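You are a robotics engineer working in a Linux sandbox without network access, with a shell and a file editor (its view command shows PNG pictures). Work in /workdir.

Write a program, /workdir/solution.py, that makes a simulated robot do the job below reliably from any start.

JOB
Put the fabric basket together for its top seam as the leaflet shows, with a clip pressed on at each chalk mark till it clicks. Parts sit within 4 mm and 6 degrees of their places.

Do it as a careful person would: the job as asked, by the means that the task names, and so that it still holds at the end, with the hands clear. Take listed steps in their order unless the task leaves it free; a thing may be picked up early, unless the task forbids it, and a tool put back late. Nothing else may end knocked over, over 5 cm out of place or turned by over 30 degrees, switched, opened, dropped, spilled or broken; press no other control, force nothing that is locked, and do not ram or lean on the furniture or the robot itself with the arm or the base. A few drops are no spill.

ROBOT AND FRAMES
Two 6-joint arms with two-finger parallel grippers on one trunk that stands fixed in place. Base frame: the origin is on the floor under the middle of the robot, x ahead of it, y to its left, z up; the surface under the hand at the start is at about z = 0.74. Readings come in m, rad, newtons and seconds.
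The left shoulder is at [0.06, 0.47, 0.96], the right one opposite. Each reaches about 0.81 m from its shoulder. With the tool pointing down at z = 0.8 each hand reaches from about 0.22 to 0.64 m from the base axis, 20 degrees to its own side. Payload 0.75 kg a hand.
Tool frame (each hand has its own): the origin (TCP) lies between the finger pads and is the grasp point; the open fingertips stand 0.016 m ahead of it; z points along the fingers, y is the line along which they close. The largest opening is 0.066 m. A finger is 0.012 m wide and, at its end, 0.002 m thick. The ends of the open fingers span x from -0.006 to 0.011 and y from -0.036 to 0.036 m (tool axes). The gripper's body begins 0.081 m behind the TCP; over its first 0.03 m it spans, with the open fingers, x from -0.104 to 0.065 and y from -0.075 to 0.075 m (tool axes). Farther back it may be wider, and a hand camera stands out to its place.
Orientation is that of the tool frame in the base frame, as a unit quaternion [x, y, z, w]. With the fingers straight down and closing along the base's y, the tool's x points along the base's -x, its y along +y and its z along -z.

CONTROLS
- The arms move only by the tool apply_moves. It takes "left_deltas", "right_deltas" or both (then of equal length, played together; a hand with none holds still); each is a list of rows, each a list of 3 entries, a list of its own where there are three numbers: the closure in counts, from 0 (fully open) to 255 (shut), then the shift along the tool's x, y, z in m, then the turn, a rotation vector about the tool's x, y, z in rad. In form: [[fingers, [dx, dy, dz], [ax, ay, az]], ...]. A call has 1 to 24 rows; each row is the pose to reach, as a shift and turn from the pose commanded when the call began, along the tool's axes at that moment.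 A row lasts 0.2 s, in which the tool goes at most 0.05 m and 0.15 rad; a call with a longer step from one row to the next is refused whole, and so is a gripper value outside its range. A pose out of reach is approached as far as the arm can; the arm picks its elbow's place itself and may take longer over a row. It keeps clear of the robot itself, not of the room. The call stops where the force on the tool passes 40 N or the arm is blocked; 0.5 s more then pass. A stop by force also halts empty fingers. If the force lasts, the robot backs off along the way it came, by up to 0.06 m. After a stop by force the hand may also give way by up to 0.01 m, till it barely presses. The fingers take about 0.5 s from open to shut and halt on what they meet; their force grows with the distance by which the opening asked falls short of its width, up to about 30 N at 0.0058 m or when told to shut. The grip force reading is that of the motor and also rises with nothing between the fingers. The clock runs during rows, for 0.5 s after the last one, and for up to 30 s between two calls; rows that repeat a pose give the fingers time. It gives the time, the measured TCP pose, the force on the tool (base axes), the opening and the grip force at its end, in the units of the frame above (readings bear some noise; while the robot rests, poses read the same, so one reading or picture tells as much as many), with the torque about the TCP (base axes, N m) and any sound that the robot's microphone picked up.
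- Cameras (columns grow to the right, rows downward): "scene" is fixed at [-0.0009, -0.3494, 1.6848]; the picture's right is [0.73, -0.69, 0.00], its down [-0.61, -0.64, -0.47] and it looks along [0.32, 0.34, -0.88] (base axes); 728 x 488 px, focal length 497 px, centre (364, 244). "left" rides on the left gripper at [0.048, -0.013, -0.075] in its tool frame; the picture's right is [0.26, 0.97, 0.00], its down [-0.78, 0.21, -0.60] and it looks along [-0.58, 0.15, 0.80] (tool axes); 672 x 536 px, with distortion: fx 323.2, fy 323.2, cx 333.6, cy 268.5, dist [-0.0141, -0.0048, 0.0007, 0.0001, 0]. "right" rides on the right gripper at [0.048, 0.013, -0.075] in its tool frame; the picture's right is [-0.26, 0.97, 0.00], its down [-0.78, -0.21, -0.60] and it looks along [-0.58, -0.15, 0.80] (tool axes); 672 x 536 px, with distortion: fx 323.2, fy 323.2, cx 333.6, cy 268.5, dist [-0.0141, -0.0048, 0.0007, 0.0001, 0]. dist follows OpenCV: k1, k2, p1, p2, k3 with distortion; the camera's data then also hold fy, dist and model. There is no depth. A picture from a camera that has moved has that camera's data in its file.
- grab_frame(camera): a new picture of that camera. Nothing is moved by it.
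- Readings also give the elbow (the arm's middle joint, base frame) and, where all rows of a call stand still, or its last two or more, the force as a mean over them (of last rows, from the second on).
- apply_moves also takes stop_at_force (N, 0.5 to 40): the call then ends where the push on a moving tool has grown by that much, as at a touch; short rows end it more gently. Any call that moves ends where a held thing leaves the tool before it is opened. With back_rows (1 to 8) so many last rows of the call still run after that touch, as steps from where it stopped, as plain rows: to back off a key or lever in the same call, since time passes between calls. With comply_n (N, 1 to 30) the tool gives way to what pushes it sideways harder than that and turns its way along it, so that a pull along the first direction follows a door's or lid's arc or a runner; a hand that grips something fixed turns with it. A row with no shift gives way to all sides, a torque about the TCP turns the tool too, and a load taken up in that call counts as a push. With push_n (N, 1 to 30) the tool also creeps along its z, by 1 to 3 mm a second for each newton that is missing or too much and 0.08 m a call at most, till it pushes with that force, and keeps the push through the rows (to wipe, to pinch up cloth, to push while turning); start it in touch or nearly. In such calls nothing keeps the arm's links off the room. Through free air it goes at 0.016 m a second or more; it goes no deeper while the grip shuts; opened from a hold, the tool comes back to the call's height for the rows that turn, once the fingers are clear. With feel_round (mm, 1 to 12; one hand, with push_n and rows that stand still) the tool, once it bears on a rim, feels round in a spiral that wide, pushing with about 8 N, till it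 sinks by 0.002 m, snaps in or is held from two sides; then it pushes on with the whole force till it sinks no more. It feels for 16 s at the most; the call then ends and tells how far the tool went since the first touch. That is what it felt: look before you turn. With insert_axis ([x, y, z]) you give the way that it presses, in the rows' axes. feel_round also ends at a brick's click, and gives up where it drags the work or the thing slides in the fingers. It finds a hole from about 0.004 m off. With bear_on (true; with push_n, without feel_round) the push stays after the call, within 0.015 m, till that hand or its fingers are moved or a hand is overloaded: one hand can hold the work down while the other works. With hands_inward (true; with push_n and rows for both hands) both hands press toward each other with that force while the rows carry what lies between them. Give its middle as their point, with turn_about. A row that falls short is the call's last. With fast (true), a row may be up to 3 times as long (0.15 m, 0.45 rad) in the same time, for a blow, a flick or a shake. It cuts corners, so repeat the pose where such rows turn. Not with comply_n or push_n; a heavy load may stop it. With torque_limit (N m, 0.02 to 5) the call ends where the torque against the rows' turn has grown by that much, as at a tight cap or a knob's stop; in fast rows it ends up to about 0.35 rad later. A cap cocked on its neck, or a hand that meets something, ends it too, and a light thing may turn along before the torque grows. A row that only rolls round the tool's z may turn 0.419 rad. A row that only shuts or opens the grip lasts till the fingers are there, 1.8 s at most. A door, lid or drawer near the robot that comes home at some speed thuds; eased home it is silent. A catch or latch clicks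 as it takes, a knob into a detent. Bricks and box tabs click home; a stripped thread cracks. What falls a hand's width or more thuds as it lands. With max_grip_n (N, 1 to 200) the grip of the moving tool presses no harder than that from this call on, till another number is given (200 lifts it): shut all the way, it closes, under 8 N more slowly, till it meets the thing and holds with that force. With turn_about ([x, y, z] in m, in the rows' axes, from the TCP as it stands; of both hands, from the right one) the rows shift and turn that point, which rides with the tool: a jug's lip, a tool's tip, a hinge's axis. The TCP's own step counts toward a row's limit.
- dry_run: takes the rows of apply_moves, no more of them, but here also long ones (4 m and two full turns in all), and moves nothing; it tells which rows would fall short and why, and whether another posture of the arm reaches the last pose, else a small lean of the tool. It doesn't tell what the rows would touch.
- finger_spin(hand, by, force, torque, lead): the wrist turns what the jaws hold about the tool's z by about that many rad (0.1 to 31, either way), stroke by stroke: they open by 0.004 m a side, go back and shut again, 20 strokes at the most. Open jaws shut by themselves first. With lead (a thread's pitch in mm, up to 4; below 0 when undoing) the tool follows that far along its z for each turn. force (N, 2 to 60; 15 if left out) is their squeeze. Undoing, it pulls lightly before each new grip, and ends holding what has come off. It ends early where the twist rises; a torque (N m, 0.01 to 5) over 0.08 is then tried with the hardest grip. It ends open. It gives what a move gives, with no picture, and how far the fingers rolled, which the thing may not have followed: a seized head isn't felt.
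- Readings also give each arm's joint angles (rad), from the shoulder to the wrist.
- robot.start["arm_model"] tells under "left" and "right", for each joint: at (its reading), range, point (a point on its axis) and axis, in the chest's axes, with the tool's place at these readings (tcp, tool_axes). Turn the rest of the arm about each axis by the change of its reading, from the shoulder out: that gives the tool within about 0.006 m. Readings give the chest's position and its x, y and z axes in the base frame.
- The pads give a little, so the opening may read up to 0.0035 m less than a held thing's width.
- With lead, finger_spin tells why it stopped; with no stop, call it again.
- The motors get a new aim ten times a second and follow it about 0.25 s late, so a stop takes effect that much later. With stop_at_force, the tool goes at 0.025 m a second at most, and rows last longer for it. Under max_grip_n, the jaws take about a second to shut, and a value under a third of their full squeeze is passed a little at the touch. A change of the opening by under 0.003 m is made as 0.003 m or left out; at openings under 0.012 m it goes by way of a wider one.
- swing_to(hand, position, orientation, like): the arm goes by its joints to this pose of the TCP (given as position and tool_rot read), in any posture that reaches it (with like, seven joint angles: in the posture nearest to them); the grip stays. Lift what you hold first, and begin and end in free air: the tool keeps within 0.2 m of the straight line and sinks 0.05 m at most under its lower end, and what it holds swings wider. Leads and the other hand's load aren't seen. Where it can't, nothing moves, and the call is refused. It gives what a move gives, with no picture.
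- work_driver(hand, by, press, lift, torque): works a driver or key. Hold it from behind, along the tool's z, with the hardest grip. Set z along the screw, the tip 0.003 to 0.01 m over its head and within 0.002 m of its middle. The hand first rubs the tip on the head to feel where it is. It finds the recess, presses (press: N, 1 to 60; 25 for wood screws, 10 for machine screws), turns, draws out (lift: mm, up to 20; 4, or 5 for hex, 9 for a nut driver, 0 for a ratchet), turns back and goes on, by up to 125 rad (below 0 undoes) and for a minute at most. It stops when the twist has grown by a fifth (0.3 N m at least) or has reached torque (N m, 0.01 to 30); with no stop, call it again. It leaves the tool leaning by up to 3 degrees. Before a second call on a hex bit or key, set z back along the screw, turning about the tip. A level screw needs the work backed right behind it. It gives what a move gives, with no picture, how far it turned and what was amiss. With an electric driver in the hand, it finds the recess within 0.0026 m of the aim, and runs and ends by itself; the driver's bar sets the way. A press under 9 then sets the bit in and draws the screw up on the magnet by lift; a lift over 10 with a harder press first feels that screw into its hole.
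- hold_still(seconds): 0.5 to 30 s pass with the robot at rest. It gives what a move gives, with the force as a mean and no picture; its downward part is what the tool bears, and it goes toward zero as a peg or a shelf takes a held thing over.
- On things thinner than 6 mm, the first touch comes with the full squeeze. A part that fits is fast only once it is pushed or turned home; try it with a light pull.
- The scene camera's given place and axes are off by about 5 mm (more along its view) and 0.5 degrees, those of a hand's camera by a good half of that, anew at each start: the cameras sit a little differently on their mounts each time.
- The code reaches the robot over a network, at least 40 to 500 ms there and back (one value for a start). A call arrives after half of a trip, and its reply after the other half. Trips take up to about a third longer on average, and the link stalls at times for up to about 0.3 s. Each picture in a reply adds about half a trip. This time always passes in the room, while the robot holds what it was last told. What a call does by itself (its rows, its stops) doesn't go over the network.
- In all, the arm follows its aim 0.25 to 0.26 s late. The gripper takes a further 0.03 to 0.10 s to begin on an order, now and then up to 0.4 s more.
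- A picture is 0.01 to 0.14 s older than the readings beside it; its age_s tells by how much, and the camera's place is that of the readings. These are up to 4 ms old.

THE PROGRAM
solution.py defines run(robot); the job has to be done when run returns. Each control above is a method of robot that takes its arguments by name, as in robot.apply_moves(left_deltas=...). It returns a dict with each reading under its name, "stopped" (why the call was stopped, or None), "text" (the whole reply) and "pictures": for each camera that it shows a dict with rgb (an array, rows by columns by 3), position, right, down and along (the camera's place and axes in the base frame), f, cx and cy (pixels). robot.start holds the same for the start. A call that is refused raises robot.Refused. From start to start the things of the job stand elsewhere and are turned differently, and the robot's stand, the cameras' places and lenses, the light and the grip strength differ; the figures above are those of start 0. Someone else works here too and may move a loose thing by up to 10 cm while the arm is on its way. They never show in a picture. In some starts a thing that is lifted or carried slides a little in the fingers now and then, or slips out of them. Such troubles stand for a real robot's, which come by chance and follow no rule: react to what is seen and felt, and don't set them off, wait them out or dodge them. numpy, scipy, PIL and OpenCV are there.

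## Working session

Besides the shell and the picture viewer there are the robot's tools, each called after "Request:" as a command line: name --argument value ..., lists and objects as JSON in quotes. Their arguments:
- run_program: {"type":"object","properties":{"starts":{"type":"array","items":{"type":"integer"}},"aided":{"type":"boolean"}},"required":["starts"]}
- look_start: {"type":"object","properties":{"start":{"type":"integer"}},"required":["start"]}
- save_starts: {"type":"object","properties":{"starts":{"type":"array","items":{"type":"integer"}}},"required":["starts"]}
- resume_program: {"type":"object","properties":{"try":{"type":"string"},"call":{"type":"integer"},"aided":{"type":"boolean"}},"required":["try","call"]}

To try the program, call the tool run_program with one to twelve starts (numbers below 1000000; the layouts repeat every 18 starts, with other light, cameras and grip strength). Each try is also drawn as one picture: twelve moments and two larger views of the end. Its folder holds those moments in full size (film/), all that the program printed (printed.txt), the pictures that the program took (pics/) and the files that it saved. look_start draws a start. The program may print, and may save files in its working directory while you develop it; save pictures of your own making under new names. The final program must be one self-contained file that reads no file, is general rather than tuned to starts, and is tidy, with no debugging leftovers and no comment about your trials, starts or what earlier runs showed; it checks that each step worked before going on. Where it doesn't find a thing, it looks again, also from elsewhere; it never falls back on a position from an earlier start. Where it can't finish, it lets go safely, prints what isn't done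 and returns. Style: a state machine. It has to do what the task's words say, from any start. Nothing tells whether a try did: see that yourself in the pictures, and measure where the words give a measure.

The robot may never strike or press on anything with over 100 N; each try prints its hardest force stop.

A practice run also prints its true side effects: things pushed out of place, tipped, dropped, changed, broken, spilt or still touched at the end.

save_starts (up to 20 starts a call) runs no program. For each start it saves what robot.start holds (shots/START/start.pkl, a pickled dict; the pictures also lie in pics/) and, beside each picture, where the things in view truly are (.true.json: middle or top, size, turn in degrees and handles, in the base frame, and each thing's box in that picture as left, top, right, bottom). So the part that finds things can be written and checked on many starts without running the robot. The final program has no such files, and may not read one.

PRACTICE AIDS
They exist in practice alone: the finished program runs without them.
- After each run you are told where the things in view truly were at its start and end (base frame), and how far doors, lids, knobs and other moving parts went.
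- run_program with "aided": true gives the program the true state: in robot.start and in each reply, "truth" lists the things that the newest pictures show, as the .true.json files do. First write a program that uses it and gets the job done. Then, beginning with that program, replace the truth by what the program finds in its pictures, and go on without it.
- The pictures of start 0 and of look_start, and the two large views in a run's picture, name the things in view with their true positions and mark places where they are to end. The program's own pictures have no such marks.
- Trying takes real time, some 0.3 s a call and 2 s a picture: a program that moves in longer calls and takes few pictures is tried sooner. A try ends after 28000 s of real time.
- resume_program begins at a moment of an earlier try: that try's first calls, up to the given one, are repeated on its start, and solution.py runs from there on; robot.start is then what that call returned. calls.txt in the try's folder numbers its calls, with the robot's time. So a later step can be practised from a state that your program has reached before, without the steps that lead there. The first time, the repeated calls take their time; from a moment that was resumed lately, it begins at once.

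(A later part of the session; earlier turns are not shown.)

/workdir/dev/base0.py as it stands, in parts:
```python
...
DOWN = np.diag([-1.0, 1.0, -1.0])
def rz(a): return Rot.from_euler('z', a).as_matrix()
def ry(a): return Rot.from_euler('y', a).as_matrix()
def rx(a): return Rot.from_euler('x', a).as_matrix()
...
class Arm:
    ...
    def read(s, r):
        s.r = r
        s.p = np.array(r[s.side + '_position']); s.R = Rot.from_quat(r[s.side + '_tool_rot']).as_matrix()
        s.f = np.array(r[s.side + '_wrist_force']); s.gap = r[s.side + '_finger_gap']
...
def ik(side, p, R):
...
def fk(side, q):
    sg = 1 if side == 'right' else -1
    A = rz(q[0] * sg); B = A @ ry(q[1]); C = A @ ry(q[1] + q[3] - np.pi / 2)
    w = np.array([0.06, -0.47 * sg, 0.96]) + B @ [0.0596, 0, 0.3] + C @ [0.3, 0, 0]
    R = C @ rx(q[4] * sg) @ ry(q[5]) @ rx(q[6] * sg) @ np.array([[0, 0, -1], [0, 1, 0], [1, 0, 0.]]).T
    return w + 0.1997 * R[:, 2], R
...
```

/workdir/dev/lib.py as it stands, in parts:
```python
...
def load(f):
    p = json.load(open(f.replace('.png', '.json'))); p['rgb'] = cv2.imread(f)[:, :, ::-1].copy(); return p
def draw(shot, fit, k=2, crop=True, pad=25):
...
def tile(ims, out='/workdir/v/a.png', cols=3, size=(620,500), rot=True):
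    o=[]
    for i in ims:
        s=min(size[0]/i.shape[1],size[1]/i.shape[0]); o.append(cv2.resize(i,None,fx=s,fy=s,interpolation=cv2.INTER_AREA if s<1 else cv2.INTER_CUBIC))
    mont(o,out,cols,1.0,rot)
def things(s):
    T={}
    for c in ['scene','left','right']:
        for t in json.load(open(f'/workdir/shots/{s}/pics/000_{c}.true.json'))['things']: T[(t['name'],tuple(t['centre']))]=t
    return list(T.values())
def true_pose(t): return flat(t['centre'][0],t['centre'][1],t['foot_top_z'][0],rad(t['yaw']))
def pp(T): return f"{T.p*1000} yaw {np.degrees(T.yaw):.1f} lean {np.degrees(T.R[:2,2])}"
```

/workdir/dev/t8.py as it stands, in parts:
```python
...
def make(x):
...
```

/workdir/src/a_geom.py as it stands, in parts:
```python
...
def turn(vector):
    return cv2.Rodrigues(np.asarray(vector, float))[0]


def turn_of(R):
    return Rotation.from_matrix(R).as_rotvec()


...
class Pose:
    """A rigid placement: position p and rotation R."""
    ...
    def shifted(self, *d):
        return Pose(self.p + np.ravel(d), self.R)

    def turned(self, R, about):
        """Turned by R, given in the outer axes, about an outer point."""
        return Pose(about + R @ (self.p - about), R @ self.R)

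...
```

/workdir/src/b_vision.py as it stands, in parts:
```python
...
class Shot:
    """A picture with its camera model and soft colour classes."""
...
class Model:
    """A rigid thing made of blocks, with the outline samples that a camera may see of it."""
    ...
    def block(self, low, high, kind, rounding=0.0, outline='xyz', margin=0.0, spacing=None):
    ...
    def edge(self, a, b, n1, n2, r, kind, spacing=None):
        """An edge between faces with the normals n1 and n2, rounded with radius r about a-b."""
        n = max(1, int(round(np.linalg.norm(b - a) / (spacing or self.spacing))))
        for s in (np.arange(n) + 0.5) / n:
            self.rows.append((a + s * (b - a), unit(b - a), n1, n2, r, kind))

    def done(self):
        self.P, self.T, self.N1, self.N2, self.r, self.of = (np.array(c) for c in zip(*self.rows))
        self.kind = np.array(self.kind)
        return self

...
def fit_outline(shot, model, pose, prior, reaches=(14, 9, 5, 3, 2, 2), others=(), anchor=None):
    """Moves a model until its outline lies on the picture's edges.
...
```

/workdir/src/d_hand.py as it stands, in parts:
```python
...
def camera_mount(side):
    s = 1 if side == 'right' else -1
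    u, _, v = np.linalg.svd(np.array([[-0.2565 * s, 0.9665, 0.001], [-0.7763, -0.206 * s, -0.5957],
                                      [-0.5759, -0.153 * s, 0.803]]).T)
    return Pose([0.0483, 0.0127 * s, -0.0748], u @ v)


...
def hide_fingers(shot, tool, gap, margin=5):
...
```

View /workdir/v/a.png

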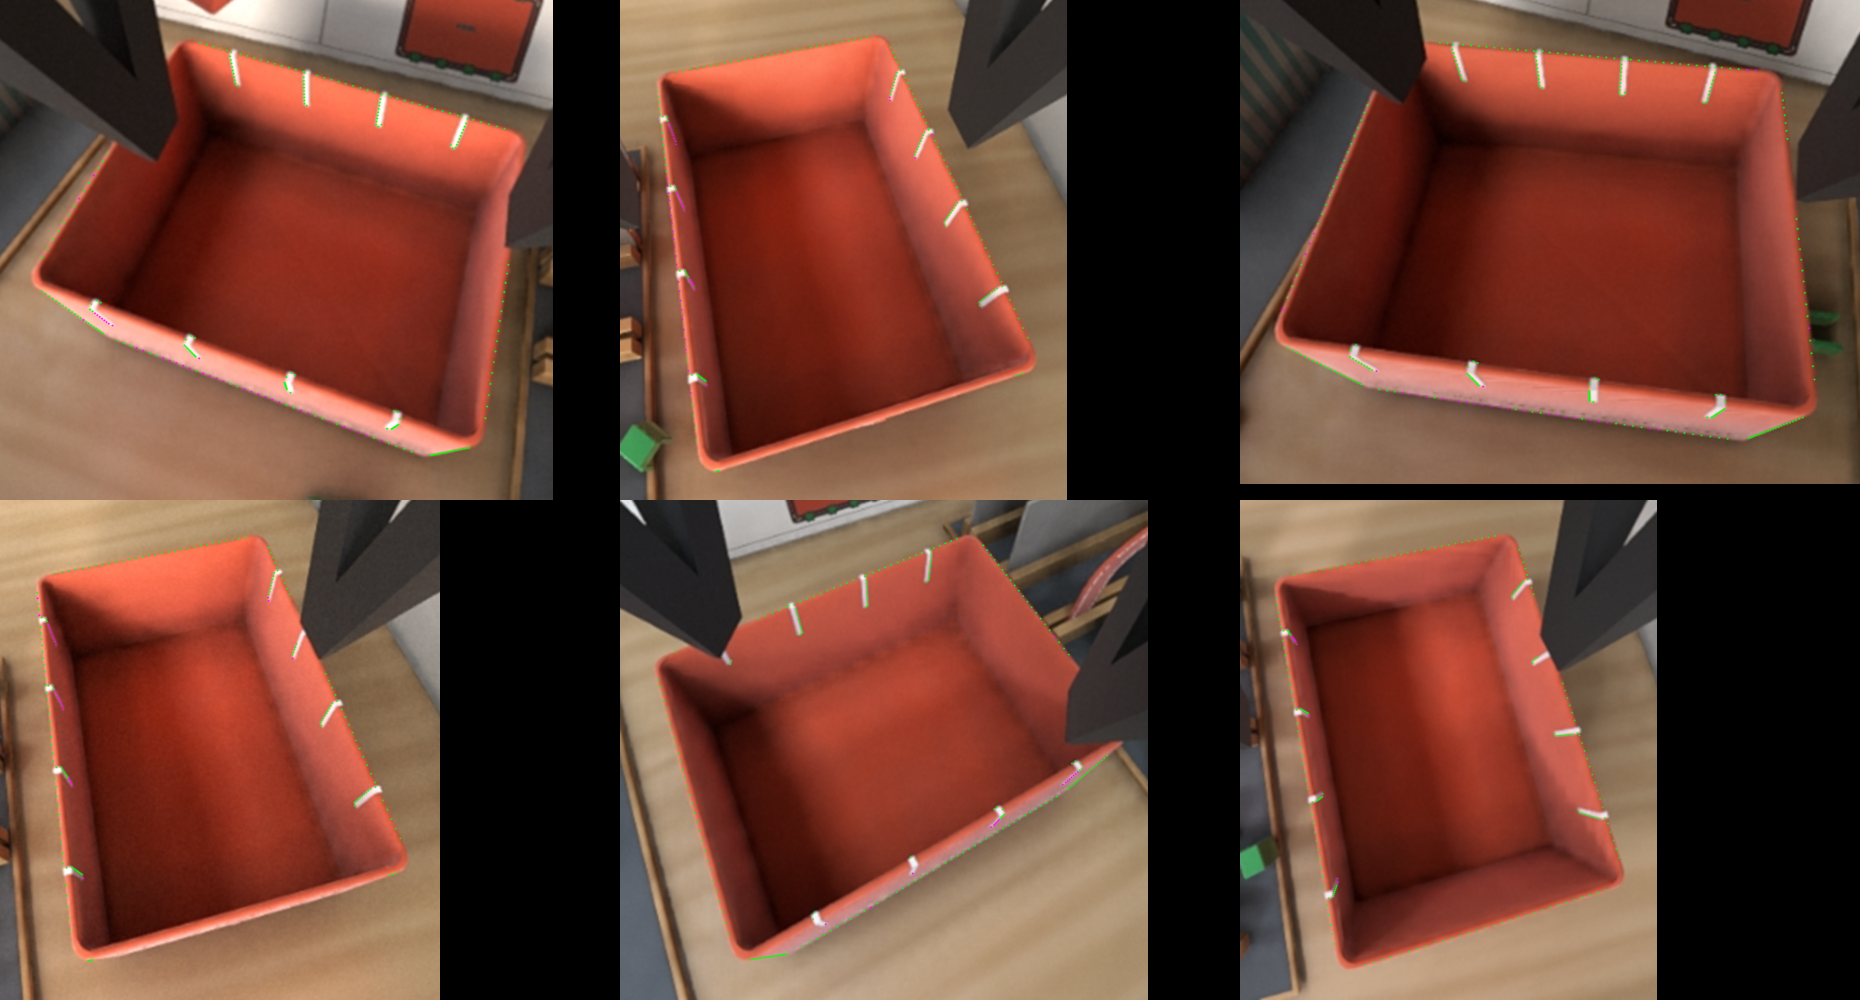

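```bash
cd /workdir; cat > src/c_models.py <<'E'


# ---------------------------------------------------------------- the parts (mm, origin under the middle)

MARKS = (-63, -21, 21, 63)


def shell_model():
    m = Model()
    m.block((-94, -69, 0), (94, 69, 3), 'red', outline='')
    for s in (-1, 1):
        m.block((-92, s * 70.1, 0.4), (92, s * 67.1, 99.8), 'red', 1.5, 'x', 5)
        m.block((s * 95, -67, 0.4), (s * 92, 67, 99.8), 'red', 1.5, 'y', 5)
        for x in MARKS:
            m.block((x - 1.35, s * 70.5, 72), (x + 1.35, s * 66.7, 100.2), 'chalk', spacing=0.003)
        for t in (-1, 1):
            a = np.array([s * 88.7, t * 63.8, 6]) / 1000
            m.edge(a, a + [0, 0, 0.088], np.array([s, 0, 0]), np.array([0, t, 0]), 0.0063, 'red')
    return m.done()
E
python dev/t7.py > /dev/null; cat > dev/t9.py <<'E'
exec(open('/workdir/dev/lib.py').read())
import base0
from scipy.optimize import least_squares
D=pickle.load(open('/workdir/dev/fits.pkl','rb'))
def res(x,G,side,use):
    out=[]; objs={}
    for d in G:
        tool=Pose(*d['tool']); q,_=base0.ik(side,tool.p,tool.R)
        qc,_=base0.ik(side,*d['cmd'])
        dq=np.zeros(7); dq[[0,1,3,4,5,6]]=x[:6]
        r=np.hypot(tool.p[0]-0.06,tool.p[1]-(0.47 if side=='left' else -0.47))
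        if 'sag' in use: dq[1]+=x[6]*(r-0.35)/0.15; dq[3]+=x[7]*(np.sin(q[1]+q[3])-0.9); dq[5]+=x[8]*np.sin(q[1]+q[3]+q[5])
        if 'back' in use: dq[[0,1,3,4,5,6]]+=x[15:21]*np.clip((q-qc)/0.002,-1,1)[[0,1,3,4,5,6]]
        p0,R0=base0.fk(side,q); p1,R1=base0.fk(side,q+dq)
        true=Pose(tool.p+p1-p0,R1@R0.T@tool.R)
        if 'base' in use: true=true.turned(turn([x[9],x[10],0]),np.array([0.06,0.47 if side=='left' else -0.47,0.96])).shifted(0,0,x[11]*0.3)
        if 'cam' in use: true=true*Pose((0,0,0),turn([x[12],x[13],x[14]]))
        F=true*tool.inv()*Pose(*d['F']); T=Pose(*d['T'])
        objs.setdefault(tuple(T.p),[]).append(np.r_[(F([0,0,0.1])-T([0,0,0.1]))*1000,np.degrees(turn_of(F.R@T.R.T))])
    for k,v in objs.items():
        v=np.array(v); m=v.mean(0)*[1,1,0,0,0,1]
        out.append(v-m*(0.8 if 0 else 1))
    return np.vstack(out)
for use in ((),('sag',),('base',),('cam',),('back',),('sag','cam'),('sag','cam','base','back')):
    print(use); R=[]
    for s in (0,3,10):
        for side in ('left','right'):
            G=[d for d in D if d['s']==s and d['side']==side]
            f=least_squares(lambda x:np.r_[(res(x,G,side,use)*[1,1,1,4,4,4]).ravel(),x/0.03],np.zeros(21),x_scale=0.01)
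            r=res(f.x,G,side,use); R.append(r)
            if use in ((),('sag','cam','base','back')): print(s,side,np.degrees(f.x),np.sqrt((r**2).mean(0)))
    print('   rms',np.sqrt((np.vstack(R)**2).mean(0)))
E
time python dev/t9.py
```

```text
()
0 left [-0.0013  0.1713 -0.1719  1.2949 -1.2316  0.8367  0.      0.      0.      0.      0.      0.      0.      0.      0.      0.      0.      0.      0.      0.      0.    ] [0.5253 0.9192 0.5316 0.1483 0.426  0.1065]
0 right [ 0.0014 -0.2378  0.8238 -1.8756  0.1539 -1.9056  0.      0.      0.      0.      0.      0.      0.      0.      0.      0.      0.      0.      0.      0.      0.    ] [0.5346 0.6255 0.4811 0.1919 0.2807 0.1108]
3 left [ 0.0006  0.3729  0.2896 -2.8085 -0.2841 -1.6976  0.      0.      0.      0.      0.      0.      0.      0.      0.      0.      0.      0.      0.      0.      0.    ] [0.9165 0.9061 0.5185 0.2571 0.2028 0.0917]
3 right [-0.0009 -0.1495  0.6009  1.0018  0.3447 -0.2537  0.      0.      0.      0.      0.      0.      0.      0.      0.      0.      0.      0.      0.      0.      0.    ] [0.7    0.9235 0.703  0.3349 0.2073 0.1687]
10 left [0.0016 0.134  0.0248 1.354  1.896  2.3799 0.     0.     0.     0.     0.     0.     0.     0.     0.     0.     0.     0.     0.     0.     0.    ] [0.6572 0.6378 0.5611 0.2111 0.5527 0.1102]
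10 right [ 0.0032 -0.2886  0.7362  0.0573 -0.9843 -1.165   0.      0.      0.      0.      0.      0.      0.      0.      0.      0.      0.      0.      0.      0.      0.    ] [0.5916 1.1149 0.8925 0.3941 0.6029 0.1702]
   rms [0.6542 0.8846 0.6534 0.2837 0.4064 0.1364]
('sag',)
   rms [0.6134 0.891  0.6962 0.2754 0.3881 0.1363]
('base',)
   rms [0.5781 0.7281 0.6221 0.2783 0.3708 0.1375]
('cam',)
   rms [0.7183 0.8195 0.6715 0.2555 0.364  0.1338]
('back',)
   rms [0.6176 0.785  0.5881 0.271  0.3889 0.1134]
('sag', 'cam')
   rms [0.6752 0.814  0.7063 0.25   0.3472 0.1318]
('sag', 'cam', 'base', 'back')
0 left [-0.0005 -1.6169 -0.5858  0.7535 -0.6111  0.3642  0.1418 -0.5719  0.2069  0.8379  1.1006 -0.8986 -0.2429  0.1284 -0.3642 -0.0175 -0.0345 -0.08    0.4437 -0.0309 -0.04  ] [0.3799 0.6335 0.4484 0.1965 0.1768 0.098 ]
0 right [ 0.0011 -0.4034  0.4627 -1.9466  0.4803 -0.8759  0.0483  0.1052  0.125   0.0326  0.0611 -0.4795 -0.236   0.0492 -0.8759 -0.0283 -0.0027  0.0301  0.0035  0.0275 -0.0338] [0.4133 0.3456 0.3378 0.1716 0.1963 0.0616]
3 left [ 0.0003  0.2334 -0.0307 -2.3995  0.1112 -0.7245  0.0396  0.8117  0.3834  0.2318 -0.5606 -0.8218  0.1665  0.1663  0.7245 -0.0242 -0.0591 -0.1401 -0.0625 -0.0722 -0.0775] [0.4204 0.2937 0.4145 0.1441 0.1163 0.0768]
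3 right [-0.0011 -0.5496  0.1565  0.9839  0.892  -0.2805  0.0733  0.2369  0.1437  0.0826  0.1751 -0.6821 -0.0125  0.1917 -0.2805  0.0145 -0.075  -0.0106  0.0018  0.0306 -0.1043] [0.5243 0.7039 0.3946 0.2966 0.1941 0.1344]
10 left [ 0.0003 -0.8396  0.5808  1.5916  1.7405  1.0018  0.1821  0.4613  0.2052  0.0716  0.4599 -0.0486 -0.2679  0.1592 -1.0018  0.0582 -0.0903 -0.1455 -0.3376 -0.1107 -0.0993] [0.8768 0.5556 0.354  0.1825 0.3511 0.0624]
10 right [-0.001  -1.4379  0.6992 -0.0291 -0.2303 -0.8854  0.458  -0.6354  0.1334  0.2462  0.2456 -1.103   0.0741  0.208  -0.8854  0.0205 -0.0413 -0.0122 -0.0161 -0.0089  0.0428] [0.4923 0.8432 0.8925 0.2966 0.536  0.2167]
   rms [0.5222 0.6138 0.5354 0.2338 0.3104 0.1301]
real	0m33.798s
user	0m33.832s
sys	0m0.136s
```

```bash
cd /workdir; python - <<'E'
import pickle,numpy as np
for s in (0,7,13):
    st=pickle.load(open(f'shots/{s}/start.pkl','rb'))
    print(st['chest position'],st['chest axes'])
print(list(st.keys()))
am=st['arm_model']
for side in ('left','right'):
    print(side,{k:v for k,v in am[side].items() if k!='joints'} if isinstance(am[side],dict) else '')
    for j in am[side]['joints']: print(j)
E
cat runs/006_start0/calls.txt | head -20; grep -n "" runs/006_start0/printed.txt | sed -n '1,12p' | cut -c1-250
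```

```text
[-0.0001, -0.0002, 0.9601] [[1.0, 0.0, 0.0], [0.0, 1.0, 0.0], [0.0, 0.0, 1.0]]
[0.0001, 0.0, 0.9599] [[1.0, 0.0, 0.0], [0.0, 1.0, 0.0], [0.0, 0.0, 1.0]]
[-0.0, 0.0, 0.96] [[1.0, 0.0, 0.0], [0.0, 1.0, 0.0], [0.0, 0.0, 1.0]]
['stopped', 'text', 'time_s', 'left_position', 'left_tool_rot', 'left_wrist_force', 'left_ft_torque', 'left_finger_gap', 'left_gripper_force', 'left_joint angles', 'left_elbow', 'right_position', 'right_tool_rot', 'right_wrist_force', 'right_ft_torque', 'right_finger_gap', 'right_gripper_force', 'right_joint angles', 'right_elbow', 'chest position', 'chest axes', 'pictures', 'arm_model']
left {'at': [0.99414, 0.72693, 0.0, 0.65101, 0.0, 1.78303, 0.98838], 'range': [[-3.05433, 3.05433], [-1.81514, 1.22173], [0.0, 0.0], [0.03491, 3.10669], [-3.05433, 3.05433], [-1.8326, 2.19911], [-3.05433, 3.05433]], 'point': [[0.06, 0.47, -0.048], [0.06, 0.47, 0.0], [0.06, 0.47, 0.0], [0.193, 0.2656, 0.1846], [0.3, 0.101, 0.2229], [0.3535, 0.0188, 0.2421], [0.3524, 0.0204, 0.1374]], 'axis': [[0.0, 0.0, -1.0], [0.8383, 0.5453, 0.0], [0.0, 0.0, 0.0], [0.8383, 0.5453, 0.0], [-0.5352, 0.8227, -0.1916], [0.8383, 0.5453, -0.0001], [0.0106, -0.0162, 0.9998]], 'slides': [False, False, False, False, False, False, False], 'tcp': [0.3515, 0.022, 0.0424], 'tool_axes': [[-0.9999, 0.0049, 0.0099], [0.005, 0.9999, 0.0162], [-0.0098, 0.0162, -0.9998]]}
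1 1.8 s apply_moves
2 3.9 s apply_moves
3 4.8 s apply_moves
4 4.9 s grab_frame
5 6.3 s apply_moves
6 6.4 s grab_frame
7 8.7 s apply_moves
8 8.8 s grab_frame
9 8.9 s grab_frame
10 12.5 s apply_moves
11 12.6 s grab_frame
12 15.4 s apply_moves
13 16.8 s apply_moves
14 16.9 s grab_frame
15 18.1 s apply_moves
16 21.1 s apply_moves
17 21.9 s apply_moves
18 22.6 s apply_moves
19 23.4 s apply_moves
20 24.2 s apply_moves
1:<class 'list'> [{'name': 'basket shell', 'centre': [0.435, 0.065, 0.79], 'size': [0.19, 0.14, 0.1], 'yaw': -92.0, 'tilt': 0, 'foot_top_z': [0.74, 0.84]}]
2: right t 3.9 cmd [ 0.432 -0.029  0.9  ] meas-cmd mm [-0.5 -1.8 -0.8] rot [-0.5552  0.0628  0.0767] f [-6.5 -7.8 -0.4] gap 0.032 q [0.944, 0.761, 0.0, 0.958, -0.229, 1.292, 1.026]
3: right t 4.8 cmd [ 0.432 -0.029  0.832] meas-cmd mm [1.8 1.5 5.4] rot [ 0.1187 -0.4034  0.1674] f [1.1 1.8 2.1] gap 0.032 q [0.944, 0.827, 0.0, 1.044, -0.244, 1.127, 1.066]
4: right t 6.3 cmd [ 0.432 -0.029  0.832] meas-cmd mm [2.4 0.9 4. ] rot [ 0.2253 -0.2916 -0.6279] f [-0.9 -2.5  3.9] gap 0.0023 q [0.942, 0.829, 0.0, 1.045, -0.243, 1.126, 1.079]
5:30.0
6:[([0.434, 0.065, 0.79], -91.0, 0)]
7: right t 8.7 cmd [ 0.432 -0.029  0.982] meas-cmd mm [  1.1  -1.  -10.3] rot [-1.3567  0.5462  0.0865] f [-5.3 -6.2 -4.2] gap 0.0022 q [0.944, 0.777, 0.0, 0.684, -0.222, 1.557, 0.962]
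8:[([0.431, 0.059, 0.92], -90.0, 4)]
9: right t 12.5 cmd [ 0.33  -0.46   0.982] meas-cmd mm [ 2.8  2.1 -1.5] rot [0.2978 0.112  0.2304] f [ 6.2  0.8 -0.5] gap 0.0022 q [0.225, -0.213, 0.0, 2.094, -0.257, 1.328, 1.862]
10:[([0.427, -0.451, 0.932], -177.0, 2)]
11: right t 15.4 cmd [ 0.33  -0.46   0.832] meas-cmd mm [3.5 2.7 4.8] rot [ 0.6193 -0.6364 -0.4883] f [1.2 0.5 4.4] gap 0.0022 q [0.225, 0.07, 0.0, 2.349, -0.347, 0.801, 2.056]
12:[([0.428, -0.448, 0.79], -177.0, 0)]Traceback (most recent call last):
  File "<stdin>", line 9, in <module>
KeyError: 'joints'
```

```bash
cd /workdir; cat > src/e_arm.py <<'E'


# ---------------------------------------------------------------- the arms

SHOULDER = {'left': np.array([0.06, 0.47, 0.96]), 'right': np.array([0.06, -0.47, 0.96])}
FLANGE = np.array([[0, 0, 1], [0, 1, 0], [-1, 0, 0.0]])
UPPER, ELBOW_OFFSET, FOREARM, HAND = 0.3, 0.0596, 0.3, 0.1997
LIMITS = np.array([[-2.9, 2.9], [-1.7, 1.15], [0.55, 3.0], [-1.5, 1.5], [0.3, 2.13], [-2.95, 2.95]])
OPEN = 0.066


def joints_for(side, pose):
    """The six joint angles for a tool pose; a pose too far away gives a stretched elbow."""
    w = pose.p - HAND * pose.R[:, 2] - SHOULDER[side]
    swing, r = np.arctan2(w[1], w[0]), np.hypot(w[0], w[1])
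    link, kink = np.hypot(ELBOW_OFFSET, UPPER), np.arctan2(ELBOW_OFFSET, UPPER)
    bend = np.arccos(np.clip((w @ w - link ** 2 - FOREARM ** 2) / (2 * link * FOREARM), -1, 1))
    lift = np.arctan2(r, w[2]) - np.arctan2(FOREARM * np.sin(bend), link + FOREARM * np.cos(bend)) - kink
    M = (rz(swing) @ ry(lift + bend + kink - np.pi / 2)).T @ pose.R @ FLANGE.T
    return np.array([swing, lift, bend + kink, np.arctan2(M[1, 0], -M[2, 0]),
                     np.arccos(np.clip(M[0, 0], -1, 1)), np.arctan2(M[0, 1], M[0, 2])])


def pose_at(side, q):
    upper, fore = rz(q[0]) @ ry(q[1]), rz(q[0]) @ ry(q[1] + q[2] - np.pi / 2)
    R = fore @ rx(q[3]) @ ry(q[4]) @ rx(q[5]) @ FLANGE
    return Pose(SHOULDER[side] + upper @ [ELBOW_OFFSET, 0, UPPER] + FOREARM * fore[:, 0] + HAND * R[:, 2], R)


def leeway(side, pose):
    """How far (rad) the joints stay inside their working range at a pose; negative out of reach."""
    q = joints_for(side, pose)
    return min((q - LIMITS[:, 0]).min(), (LIMITS[:, 1] - q).min())


class Arm:
    def __init__(self, robot, side):
        self.robot, self.side = robot, side
        self.offset = np.zeros(6)
        self.grip = 0
        self.take(robot.start)
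        self.aim = self.q.copy()

    def take(self, reply):
        self.reply = reply
        self.read = Pose(reply[self.side + '_position'],
                         Rotation.from_quat(reply[self.side + '_tool_rot']).as_matrix())
        self.q = joints_for(self.side, self.read)
        self.gap = reply[self.side + '_finger_gap']
        self.force = np.array(reply[self.side + '_wrist_force'])

    def play(self, aims, **options):
        """Sends joint aims, one a row."""
        for first in range(0, len(aims), 24):
            part = aims[first:first + 24]
            back = pose_at(self.side, self.aim).inv()
            steps = [back * pose_at(self.side, q) for q in part]
            rows = [[self.grip, s.p.tolist(), turn_of(s.R).tolist()] for s in steps]
            self.take(self.robot.apply_moves(**{self.side + '_deltas': rows}, **options))
            self.aim = np.array(part[-1])
E
cat > dev/mk.sh <<'E'
#!/bin/bash
# mk.sh experiment.py : library part + an experiment's run()
cd /workdir; cat src/[a-f]_*.py "$@" > solution.py; python -c "import ast;ast.parse(open('solution.py').read())"; wc -l solution.py
E
chmod +x dev/mk.sh
cat > dev/x1.py <<'E'


import pickle
def run(robot):
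    A=Arm(robot,'right'); log=[]
    def line(q,n): A.play([A.aim+(q-A.aim)*(i+1)/n for i in range(n)])
    def rec(tag): log.append((tag,A.aim.copy(),A.q.copy(),A.force.copy()))
    rng=np.random.default_rng(0)
    for k,(P,yaw) in enumerate((((0.44,-0.52,0.93),0),((0.52,-0.47,0.9),90))):
        T=Pose(P,rz(rad(yaw))@DOWN); J=lambda d:joints_for('right',T.shifted(np.array(d)/1000))
        line(J((0,0,30)),20)
        q0=J((0,0,0))
        # ramps
        for j in range(6):
            line(q0,3)
            for v in list(np.arange(0,24,2))+list(np.arange(24,-8,-2)):
                A.play([q0+np.eye(6)[j]*v/1000]); rec((k,'ramp',j))
        for name,back,n in (('v15',(0,0,15),1),('v15s',(0,0,15),5),('d25',(-6,6,25),2),('d25s',(-6,6,25),8)):
            for i in range(10):
                d=rng.uniform(-1.5,1.5,3); a=J(d+back); b=J(d)
                A.play([a,a]+[a+(b-a)*(i+1)/n for i in range(n)]); rec((k,name))
        for name,amps in (('dither',[1,-0.85,0.7,-0.55,0.4,-0.3,0.2,-0.1,0]),('dither2',np.repeat([1,-0.85,0.7,-0.55,0.4,-0.3,0.2,-0.1,0],2))):
            for i in range(10):
                b=J(rng.uniform(-1.5,1.5,3))
                A.play([b+a*np.array([8,25,20,15,15,15])/1000 for a in amps]); rec((k,name))
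    pickle.dump(log,open('log.pkl','wb'))
E
dev/mk.sh dev/x1.py; python - <<'E'
exec(open('/workdir/dev/lib.py').read())
import base0
for q in np.random.uniform(-0.5,0.5,(3,6))+[0,0.3,1.5,0,1.4,0]:
    T=pose_at('right',q); print(joints_for('right',T)-q, base0.ik('right',T.p,T.R)[0][[0,1,3,4,5,6]]-q)
E
```

```text
481 solution.py
[-0. -0.  0. -0.  0.  0.] [-0. -0.  0. -0.  0. -0.]
[-0.  0. -0.  0.  0.  0.] [-0.  0. -0.  0.  0.  0.]
[ 0.  0.  0. -0. -0.  0.] [ 0.  0.  0.  0. -0.  0.]
```

Request:
run_program --starts '[0]'

```text
start 0: the program ran to its end; ended at 563 s after 470 calls; force stops 0; side effects: none; picture: runs/008_start0/film.png
truly, at the start (base frame, m): basket shell middle [0.435, 0.065, 0.79], turned -92.0 degrees; striped lining middle [0.47, 0.367, 0.796], turned -99.0 degrees; base pad middle [0.322, 0.39, 0.765], turned -99.0 degrees; long stiffener middle [0.523, -0.148, 0.794], turned -90.0 degrees; short stiffener middle [0.522, -0.3, 0.777], turned -90.0 degrees; basket handle middle [0.419, -0.138, 0.8], turned -90.0 degrees; long stiffener middle [0.473, -0.148, 0.794], turned -90.0 degrees; short stiffener middle [0.472, -0.3, 0.777], turned -90.0 degrees; basket handle middle [0.419, -0.282, 0.8], turned -90.0 degrees; binding clip middle [0.325, 0.012, 0.749], turned -173.0 degrees; binding clip middle [0.335, -0.157, 0.764], turned 87.0 degrees; binding clip middle [0.359, -0.24, 0.769], turned -90.0 degrees; binding clip middle [0.367, -0.354, 0.764], turned 47.0 degrees; binding clip middle [0.245, -0.09, 0.756], turned -21.0 degrees; binding clip middle [0.25, -0.223, 0.756], turned 94.0 degrees; binding clip middle [0.279, -0.244, 0.764], turned -5.0 degrees
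truly, at the end (base frame, m): basket shell middle [0.435, 0.065, 0.79], turned -92.0 degrees; striped lining middle [0.47, 0.367, 0.796], turned -99.0 degrees; base pad middle [0.322, 0.39, 0.765], turned -99.0 degrees; long stiffener middle [0.523, -0.148, 0.794], turned -90.0 degrees; short stiffener middle [0.522, -0.3, 0.777], turned -90.0 degrees; basket handle middle [0.419, -0.138, 0.8], turned -90.0 degrees; long stiffener middle [0.473, -0.148, 0.794], turned -90.0 degrees; short stiffener middle [0.472, -0.3, 0.777], turned -90.0 degrees; basket handle middle [0.419, -0.282, 0.8], turned -90.0 degrees; binding clip middle [0.325, 0.012, 0.749], turned -173.0 degrees; binding clip middle [0.335, -0.157, 0.764], turned 87.0 degrees; binding clip middle [0.359, -0.24, 0.769], turned -90.0 degrees; binding clip middle [0.367, -0.354, 0.764], turned 47.0 degrees; binding clip middle [0.245, -0.09, 0.756], turned -21.0 degrees; binding clip middle [0.25, -0.223, 0.756], turned 94.0 degrees; binding clip middle [0.279, -0.244, 0.764], turned -5.0 degrees
```

```bash
cd /workdir; cat > dev/a1.py <<'E'
exec(open('/workdir/dev/lib.py').read())
log=pickle.load(open('/workdir/runs/008_start0/log.pkl','rb'))
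np.set_printoptions(precision=1,linewidth=250)
tags=[]
for l in log:
    if l[0] not in tags: tags.append(l[0])
for t in tags:
    L=[l for l in log if l[0]==t]; aim=np.array([l[1] for l in L]); q=np.array([l[2] for l in L])
    if t[1]=='ramp':
        j=t[2]; print(t,(q[:,j]-aim[0,j])*1000)
    else:
        e=np.array([pose_at('right',b)([0,0,0.08])-pose_at('right',a)([0,0,0.08]) for a,b in zip(aim,q)])*1000
        print(t,'mean',(q-aim).mean(0)*1000,'sd',(q-aim).std(0)*1000,'tip mean',e.mean(0),'sd',np.round(e.std(0),2).tolist())
E
python dev/a1.py
```

```text
(0, 'ramp', 0) [ 0.6  0.9  1.1  1.1  4.1  6.8  9.1  9.4 12.5 14.  16.2 18.1 21.6 21.6 21.5 21.  20.3 16.6 15.1 12.4 11.3  7.9  4.7  2.6  1.7  0.1 -3.5 -5.4]
(0, 'ramp', 1) [-1.6 -1.4 -1.6  6.5  7.   7.   7.1  9.   9.2 11.3 14.3 16.  15.8 15.6 15.2 16.3 16.9 17.  17.6 17.5 17.6 16.3 17.2 15.9 15.7 15.9 15.3 12.5]
(0, 'ramp', 2) [ 1.5  0.8  0.8  1.2  2.2  5.9  7.5 10.5 12.2 11.  13.2 16.  18.4 19.3 19.9 19.1 17.8 18.4 17.9 16.9 14.5 14.8 12.3  8.6  9.   4.1  2.9  0.6]
(0, 'ramp', 3) [11.8 11.8 14.2 14.2 14.2 22.8 21.  21.  21.  20.4 29.6 29.6 29.6 29.6 29.6 27.4 27.4 27.4 27.4 27.4 21.3 21.3 21.3 21.3 11.8 11.8 12.1  9.6]
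(0, 'ramp', 4) [ 2.5  2.5  2.5  7.5  7.5  7.5  9.9 13.2 13.1 15.6 17.4 20.  23.1 23.  25.3 23.6 21.5 21.5 22.1  9.5  9.4  9.   9.4  7.3  6.5  6.6  6.7 -8.1]
(0, 'ramp', 5) [-7.6 -7.4 -7.4 -4.  -4.  -4.   1.1  1.1  5.1 13.9 13.9 13.9 13.9 13.9 13.9 13.9 13.9 13.9 11.4 11.4 11.4 11.4 11.4 -2.1 -1.2 -1.2 -1.2 -2.1]
(0, 'v15') mean [-2.6 -2.3 -6.9 11.3  4.  -7. ] sd [1.7 2.9 2.3 0.7 2.  1.6] tip mean [2.1 1.6 2.8] sd [0.57, 0.72, 1.29]
(0, 'v15s') mean [-2.8 -2.5 -8.9 11.9  5.  -7.3] sd [1.7 2.  1.3 0.2 0.8 1.7] tip mean [2.6 1.7 3.4] sd [0.25, 0.7, 0.65]
(0, 'd25') mean [-0.  -5.6 -7.6 12.1  5.  -2.8] sd [0.7 0.9 1.3 0.1 1.6 1.2] tip mean [2.6 2.8 4.3] sd [0.33, 0.26, 0.37]
(0, 'd25s') mean [-0.1 -4.7 -8.8 12.1  5.3 -3.3] sd [0.7 0.8 1.4 0.1 1.5 0.9] tip mean [2.9 2.7 4.3] sd [0.23, 0.25, 0.28]
(0, 'dither') mean [-2.6  9.2  0.1 12.6  0.3 -5.9] sd [1.1 1.  1.1 0.9 2.4 1.9] tip mean [-0.8  2.4 -3.5] sd [0.71, 0.41, 0.44]
(0, 'dither2') mean [-2.5  7.9 -2.  11.9  3.8 -6.5] sd [1.1 1.5 2.1 1.3 1.9 1.7] tip mean [-0.9  2.3 -2.5] sd [0.82, 0.39, 0.57]
(1, 'ramp', 0) [-3.5 -3.3 -0.5  1.3  2.6  4.5  7.6  9.8 10.2 14.1 16.5 18.  20.4 20.4 20.4 20.4 17.4 16.9 13.  12.8  9.3  9.1  6.   6.   3.   1.3 -0.7 -3.7]
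(1, 'ramp', 1) [ 0.3  0.   1.   3.8  4.   5.8 11.3 11.7 12.4 12.9 12.8 23.3 23.6 23.7 23.4 24.1 24.1 24.1 23.1 22.9 22.8 23.  22.5 21.7 21.5 22.  21.8 21.1]
(1, 'ramp', 2) [-7.1 -6.9 -6.1 -3.6 -3.1  2.1  4.   4.4  8.9  9.5 12.2 12.8 14.9 15.4 15.9 14.3 16.4 16.4 13.4 10.9  9.1 10.   8.9  2.6 -2.2 -3.  -5.5 -5.6]
(1, 'ramp', 3) [ 7.6  7.6  7.6 13.6 13.6 13.6 24.2 24.2 24.2 24.2 24.2 28.8 31.8 31.8 31.8 31.8 31.8 22.7 22.7 22.7 22.7 22.7 16.7 13.6 13.6 12.1  9.1  4.5]
(1, 'ramp', 4) [ 4.9  5.1  5.6  5.3 16.1 16.3 16.3 16.3 16.1 16.1 25.6 25.9 26.1 26.3 26.3 24.9 25.1 25.3 26.6 11.8 11.8 11.8 11.8 12.3 12.5  0.   0.2  0.2]
(1, 'ramp', 5) [-3.6 -3.6 -3.6  1.4  2.5  2.5  6.8  6.6  6.6  6.3 12.  12.  14.8 14.8 14.8 14.8 14.8  9.   9.   9.   6.1  6.1  0.5  0.5  0.7  0.7  0.7 -5. ]
(1, 'v15') mean [ -1.9   5.7 -11.8   8.9   9.   -5.1] sd [1.7 2.  2.3 0.5 1.1 1.7] tip mean [1.2 1.4 0.7] sd [0.85, 0.81, 1.16]
(1, 'v15s') mean [ -1.3   0.2 -10.1   9.1   6.5  -4.5] sd [1.4 2.6 1.2 0.  1.  1.4] tip mean [2.  1.8 2.7] sd [0.53, 0.66, 1.32]
(1, 'd25') mean [ 0.5 -5.5 -7.   9.5  7.3 -2.5] sd [1.  1.4 2.4 0.7 1.8 1. ] tip mean [1.4 2.7 4.5] sd [0.78, 0.39, 0.67]
(1, 'd25s') mean [ 1.1 -3.4 -7.8  9.2  7.1 -2.1] sd [0.6 0.8 1.6 0.8 1.5 0.6] tip mean [1.5 2.9 3.8] sd [0.72, 0.4, 0.46]
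(1, 'dither') mean [-0.6 11.6 -1.2  8.2  4.  -3. ] sd [0.8 2.5 2.6 1.7 3.  2.1] tip mean [-2.3  1.9 -5. ] sd [0.77, 0.26, 1.09]
(1, 'dither2') mean [-1.5 10.2 -3.   8.1  5.  -3.4] sd [0.9 1.9 3.1 1.5 1.9 2. ] tip mean [-1.7  1.5 -3.8] sd [0.85, 0.42, 0.84]
```

```bash
cd /workdir; cat >> src/c_models.py <<'E'


def lining_model(L=88.5, W=63.5, H=96, wall=3, rib=3, r0=2, r1=11, z0=8, z1=95, rr=1.2):
    m = Model()
    m.block((-L + 1, -W + 1, 0), (L - 1, W - 1, 3), 'cloth', outline='')
    for s in (-1, 1):
        m.block((-L + 1, s * W, 0), (L - 1, s * (W - wall), H), 'cloth', rr, 'x', 11)
        m.block((s * L, -W + 1, 0), (s * (L - wall), W - 1, H), 'cloth', rr, 'y', 11)
        for t in (-1, 1):
            m.block((s * (L - r0), t * W, z0), (s * (L - r1), t * (W + rib), z1), 'cloth', 1)
            m.block((s * L, t * (W - r0), z0), (s * (L + rib), t * (W - r1), z1), 'cloth', 1)
    return m.done()


def pad_model(L=83.5, W=58.5, H=4, tl=12, tw=2, th=34, rr=1.5):
    m = Model()
    m.block((-L, -W, 0), (L, W, H), 'red', rr, 'xy', 3)
    m.block((-tl, -tw, H), (tl, tw, th), 'tab', 1, spacing=0.002)
    return m.done()
E
cat >> dev/lib.py <<'E'
def mounted(f, side, mt, gap=0.066):
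    p=load(f); sh=Shot(p); tool=sh.read*camera_mount(side).inv(); sh.camera=tool*mt; hide_fingers(sh,tool,gap); return sh
def best_fit(shot,model,T,prior=(0.02,)*3+(0.06,)*3,others=()):
    best=None
    for dx in (0,-0.04,0.04):
        for dy in (0,-0.04,0.04):
            f=fit_outline(shot,model,T.turned(turn(shot.camera.R@[dx,dy,0]),shot.camera.p),prior,reaches=(14,9,5,3,2,2),others=others)
            if best is None or f.count>best.count: best=f
    return best
def refine(make,x,steps,shots,its=3):
    x=np.array(x,float)
    def cost(x,keep=False):
        m=make(*x); c=[]
        for s in shots:
            f=fit_outline(s[0],m,s[1],(0.03,)*3+(0.1,)*3,reaches=(3,))
            c.append(np.mean(np.minimum(f.debug[4]**2,2.5)))
            if keep: s[1]=f.pose
        return np.mean(c)
    cost(x,True); c0=cost(x,True); print(c0)
    for it in range(its):
        for i,st in enumerate(steps):
            if not st: continue
            e=np.eye(len(x))[i]*st; a,b=cost(x-e),cost(x+e); cur=a+b-2*c0
            t=np.clip((a-b)/(2*cur),-2,2) if cur>0 else np.sign(a-b)
            c=cost(x+t*e)
            if c<c0: x=x+t*e; c0=c
        c0=cost(x,True); print(x,c0,flush=True)
    return x
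E
cat > dev/t10.py <<'E'
exec(open('/workdir/dev/lib.py').read())
mt=Pose(*pickle.load(open('/workdir/dev/mount.pkl','rb'))[0,'left'])
T={t['name']:true_pose(t) for t in things(0)}
m=lining_model(); shots=[]
fix=Pose()
for n in ('003','005','008','011','013','015','018'):
    sh=mounted(f'/workdir/runs/005_start0/pics/{n}_left.png','left',mt)
    tool=sh.camera*mt.inv(); q=joints_for('left',tool); t2=pose_at('left',q+rad([0,0.17,-0.17,1.29,-1.23,0.84])); sh.camera=t2*mt
    f=best_fit(sh,m,T['striped lining'],(0.01,)*3+(0.02,)*3); print(n,f.share,f.count,pp(f.pose)); shots.append([sh,f.pose])
x=refine(lining_model,[88.5,63.5,96,3,3,2,11,8,95,1.2],[0.5,0.5,0.5,0.4,0.4,0.5,0.5,1,0.7,0.3],shots,4)
m=lining_model(*x)
tile([draw(s[0],fit_outline(s[0],m,s[1],(0.03,)*3+(0.1,)*3,reaches=(3,2)),3) for s in shots[:3]+shots[4:]],cols=3)
E
python dev/t10.py
```

```text
003 0.92 161 [482.15 379.84 747.92] yaw -101.1 lean [-1.15 -1.79]
005 0.9130434782608695 126 [479.26 378.24 744.83] yaw -100.2 lean [-0.28 -1.14]
008 0.8823529411764706 150 [479.54 379.5  750.92] yaw -101.2 lean [-0.11 -2.58]
011 0.7653061224489796 150 [468.57 362.94 724.73] yaw -100.2 lean [-2.42  0.54]
013 0.8571428571428571 48 [473.93 380.26 741.4 ] yaw -101.5 lean [-1.13 -2.44]
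015 0.9302325581395349 120 [470.74 372.   745.42] yaw -102.4 lean [-0.61 -1.39]
018 0.9745762711864406 115 [476.9  367.46 750.41] yaw -102.1 lean [-1.04 -1.72]
0.42390178979569765
[89.5  63.5  96.    3.    3.25  2.16 10.    7.   94.81  0.83] 0.3219876650050941
[90.08 63.74 95.98  3.    3.31  2.16 10.    7.   94.67  0.83] 0.2858281477729297
[90.08 63.74 95.98  3.    3.31  2.16 10.    7.   94.67  0.83] 0.3243347462785814
[90.54 64.09 95.98  3.    3.25  2.16  9.72  7.   94.67  0.53] 0.2861243948742217
```

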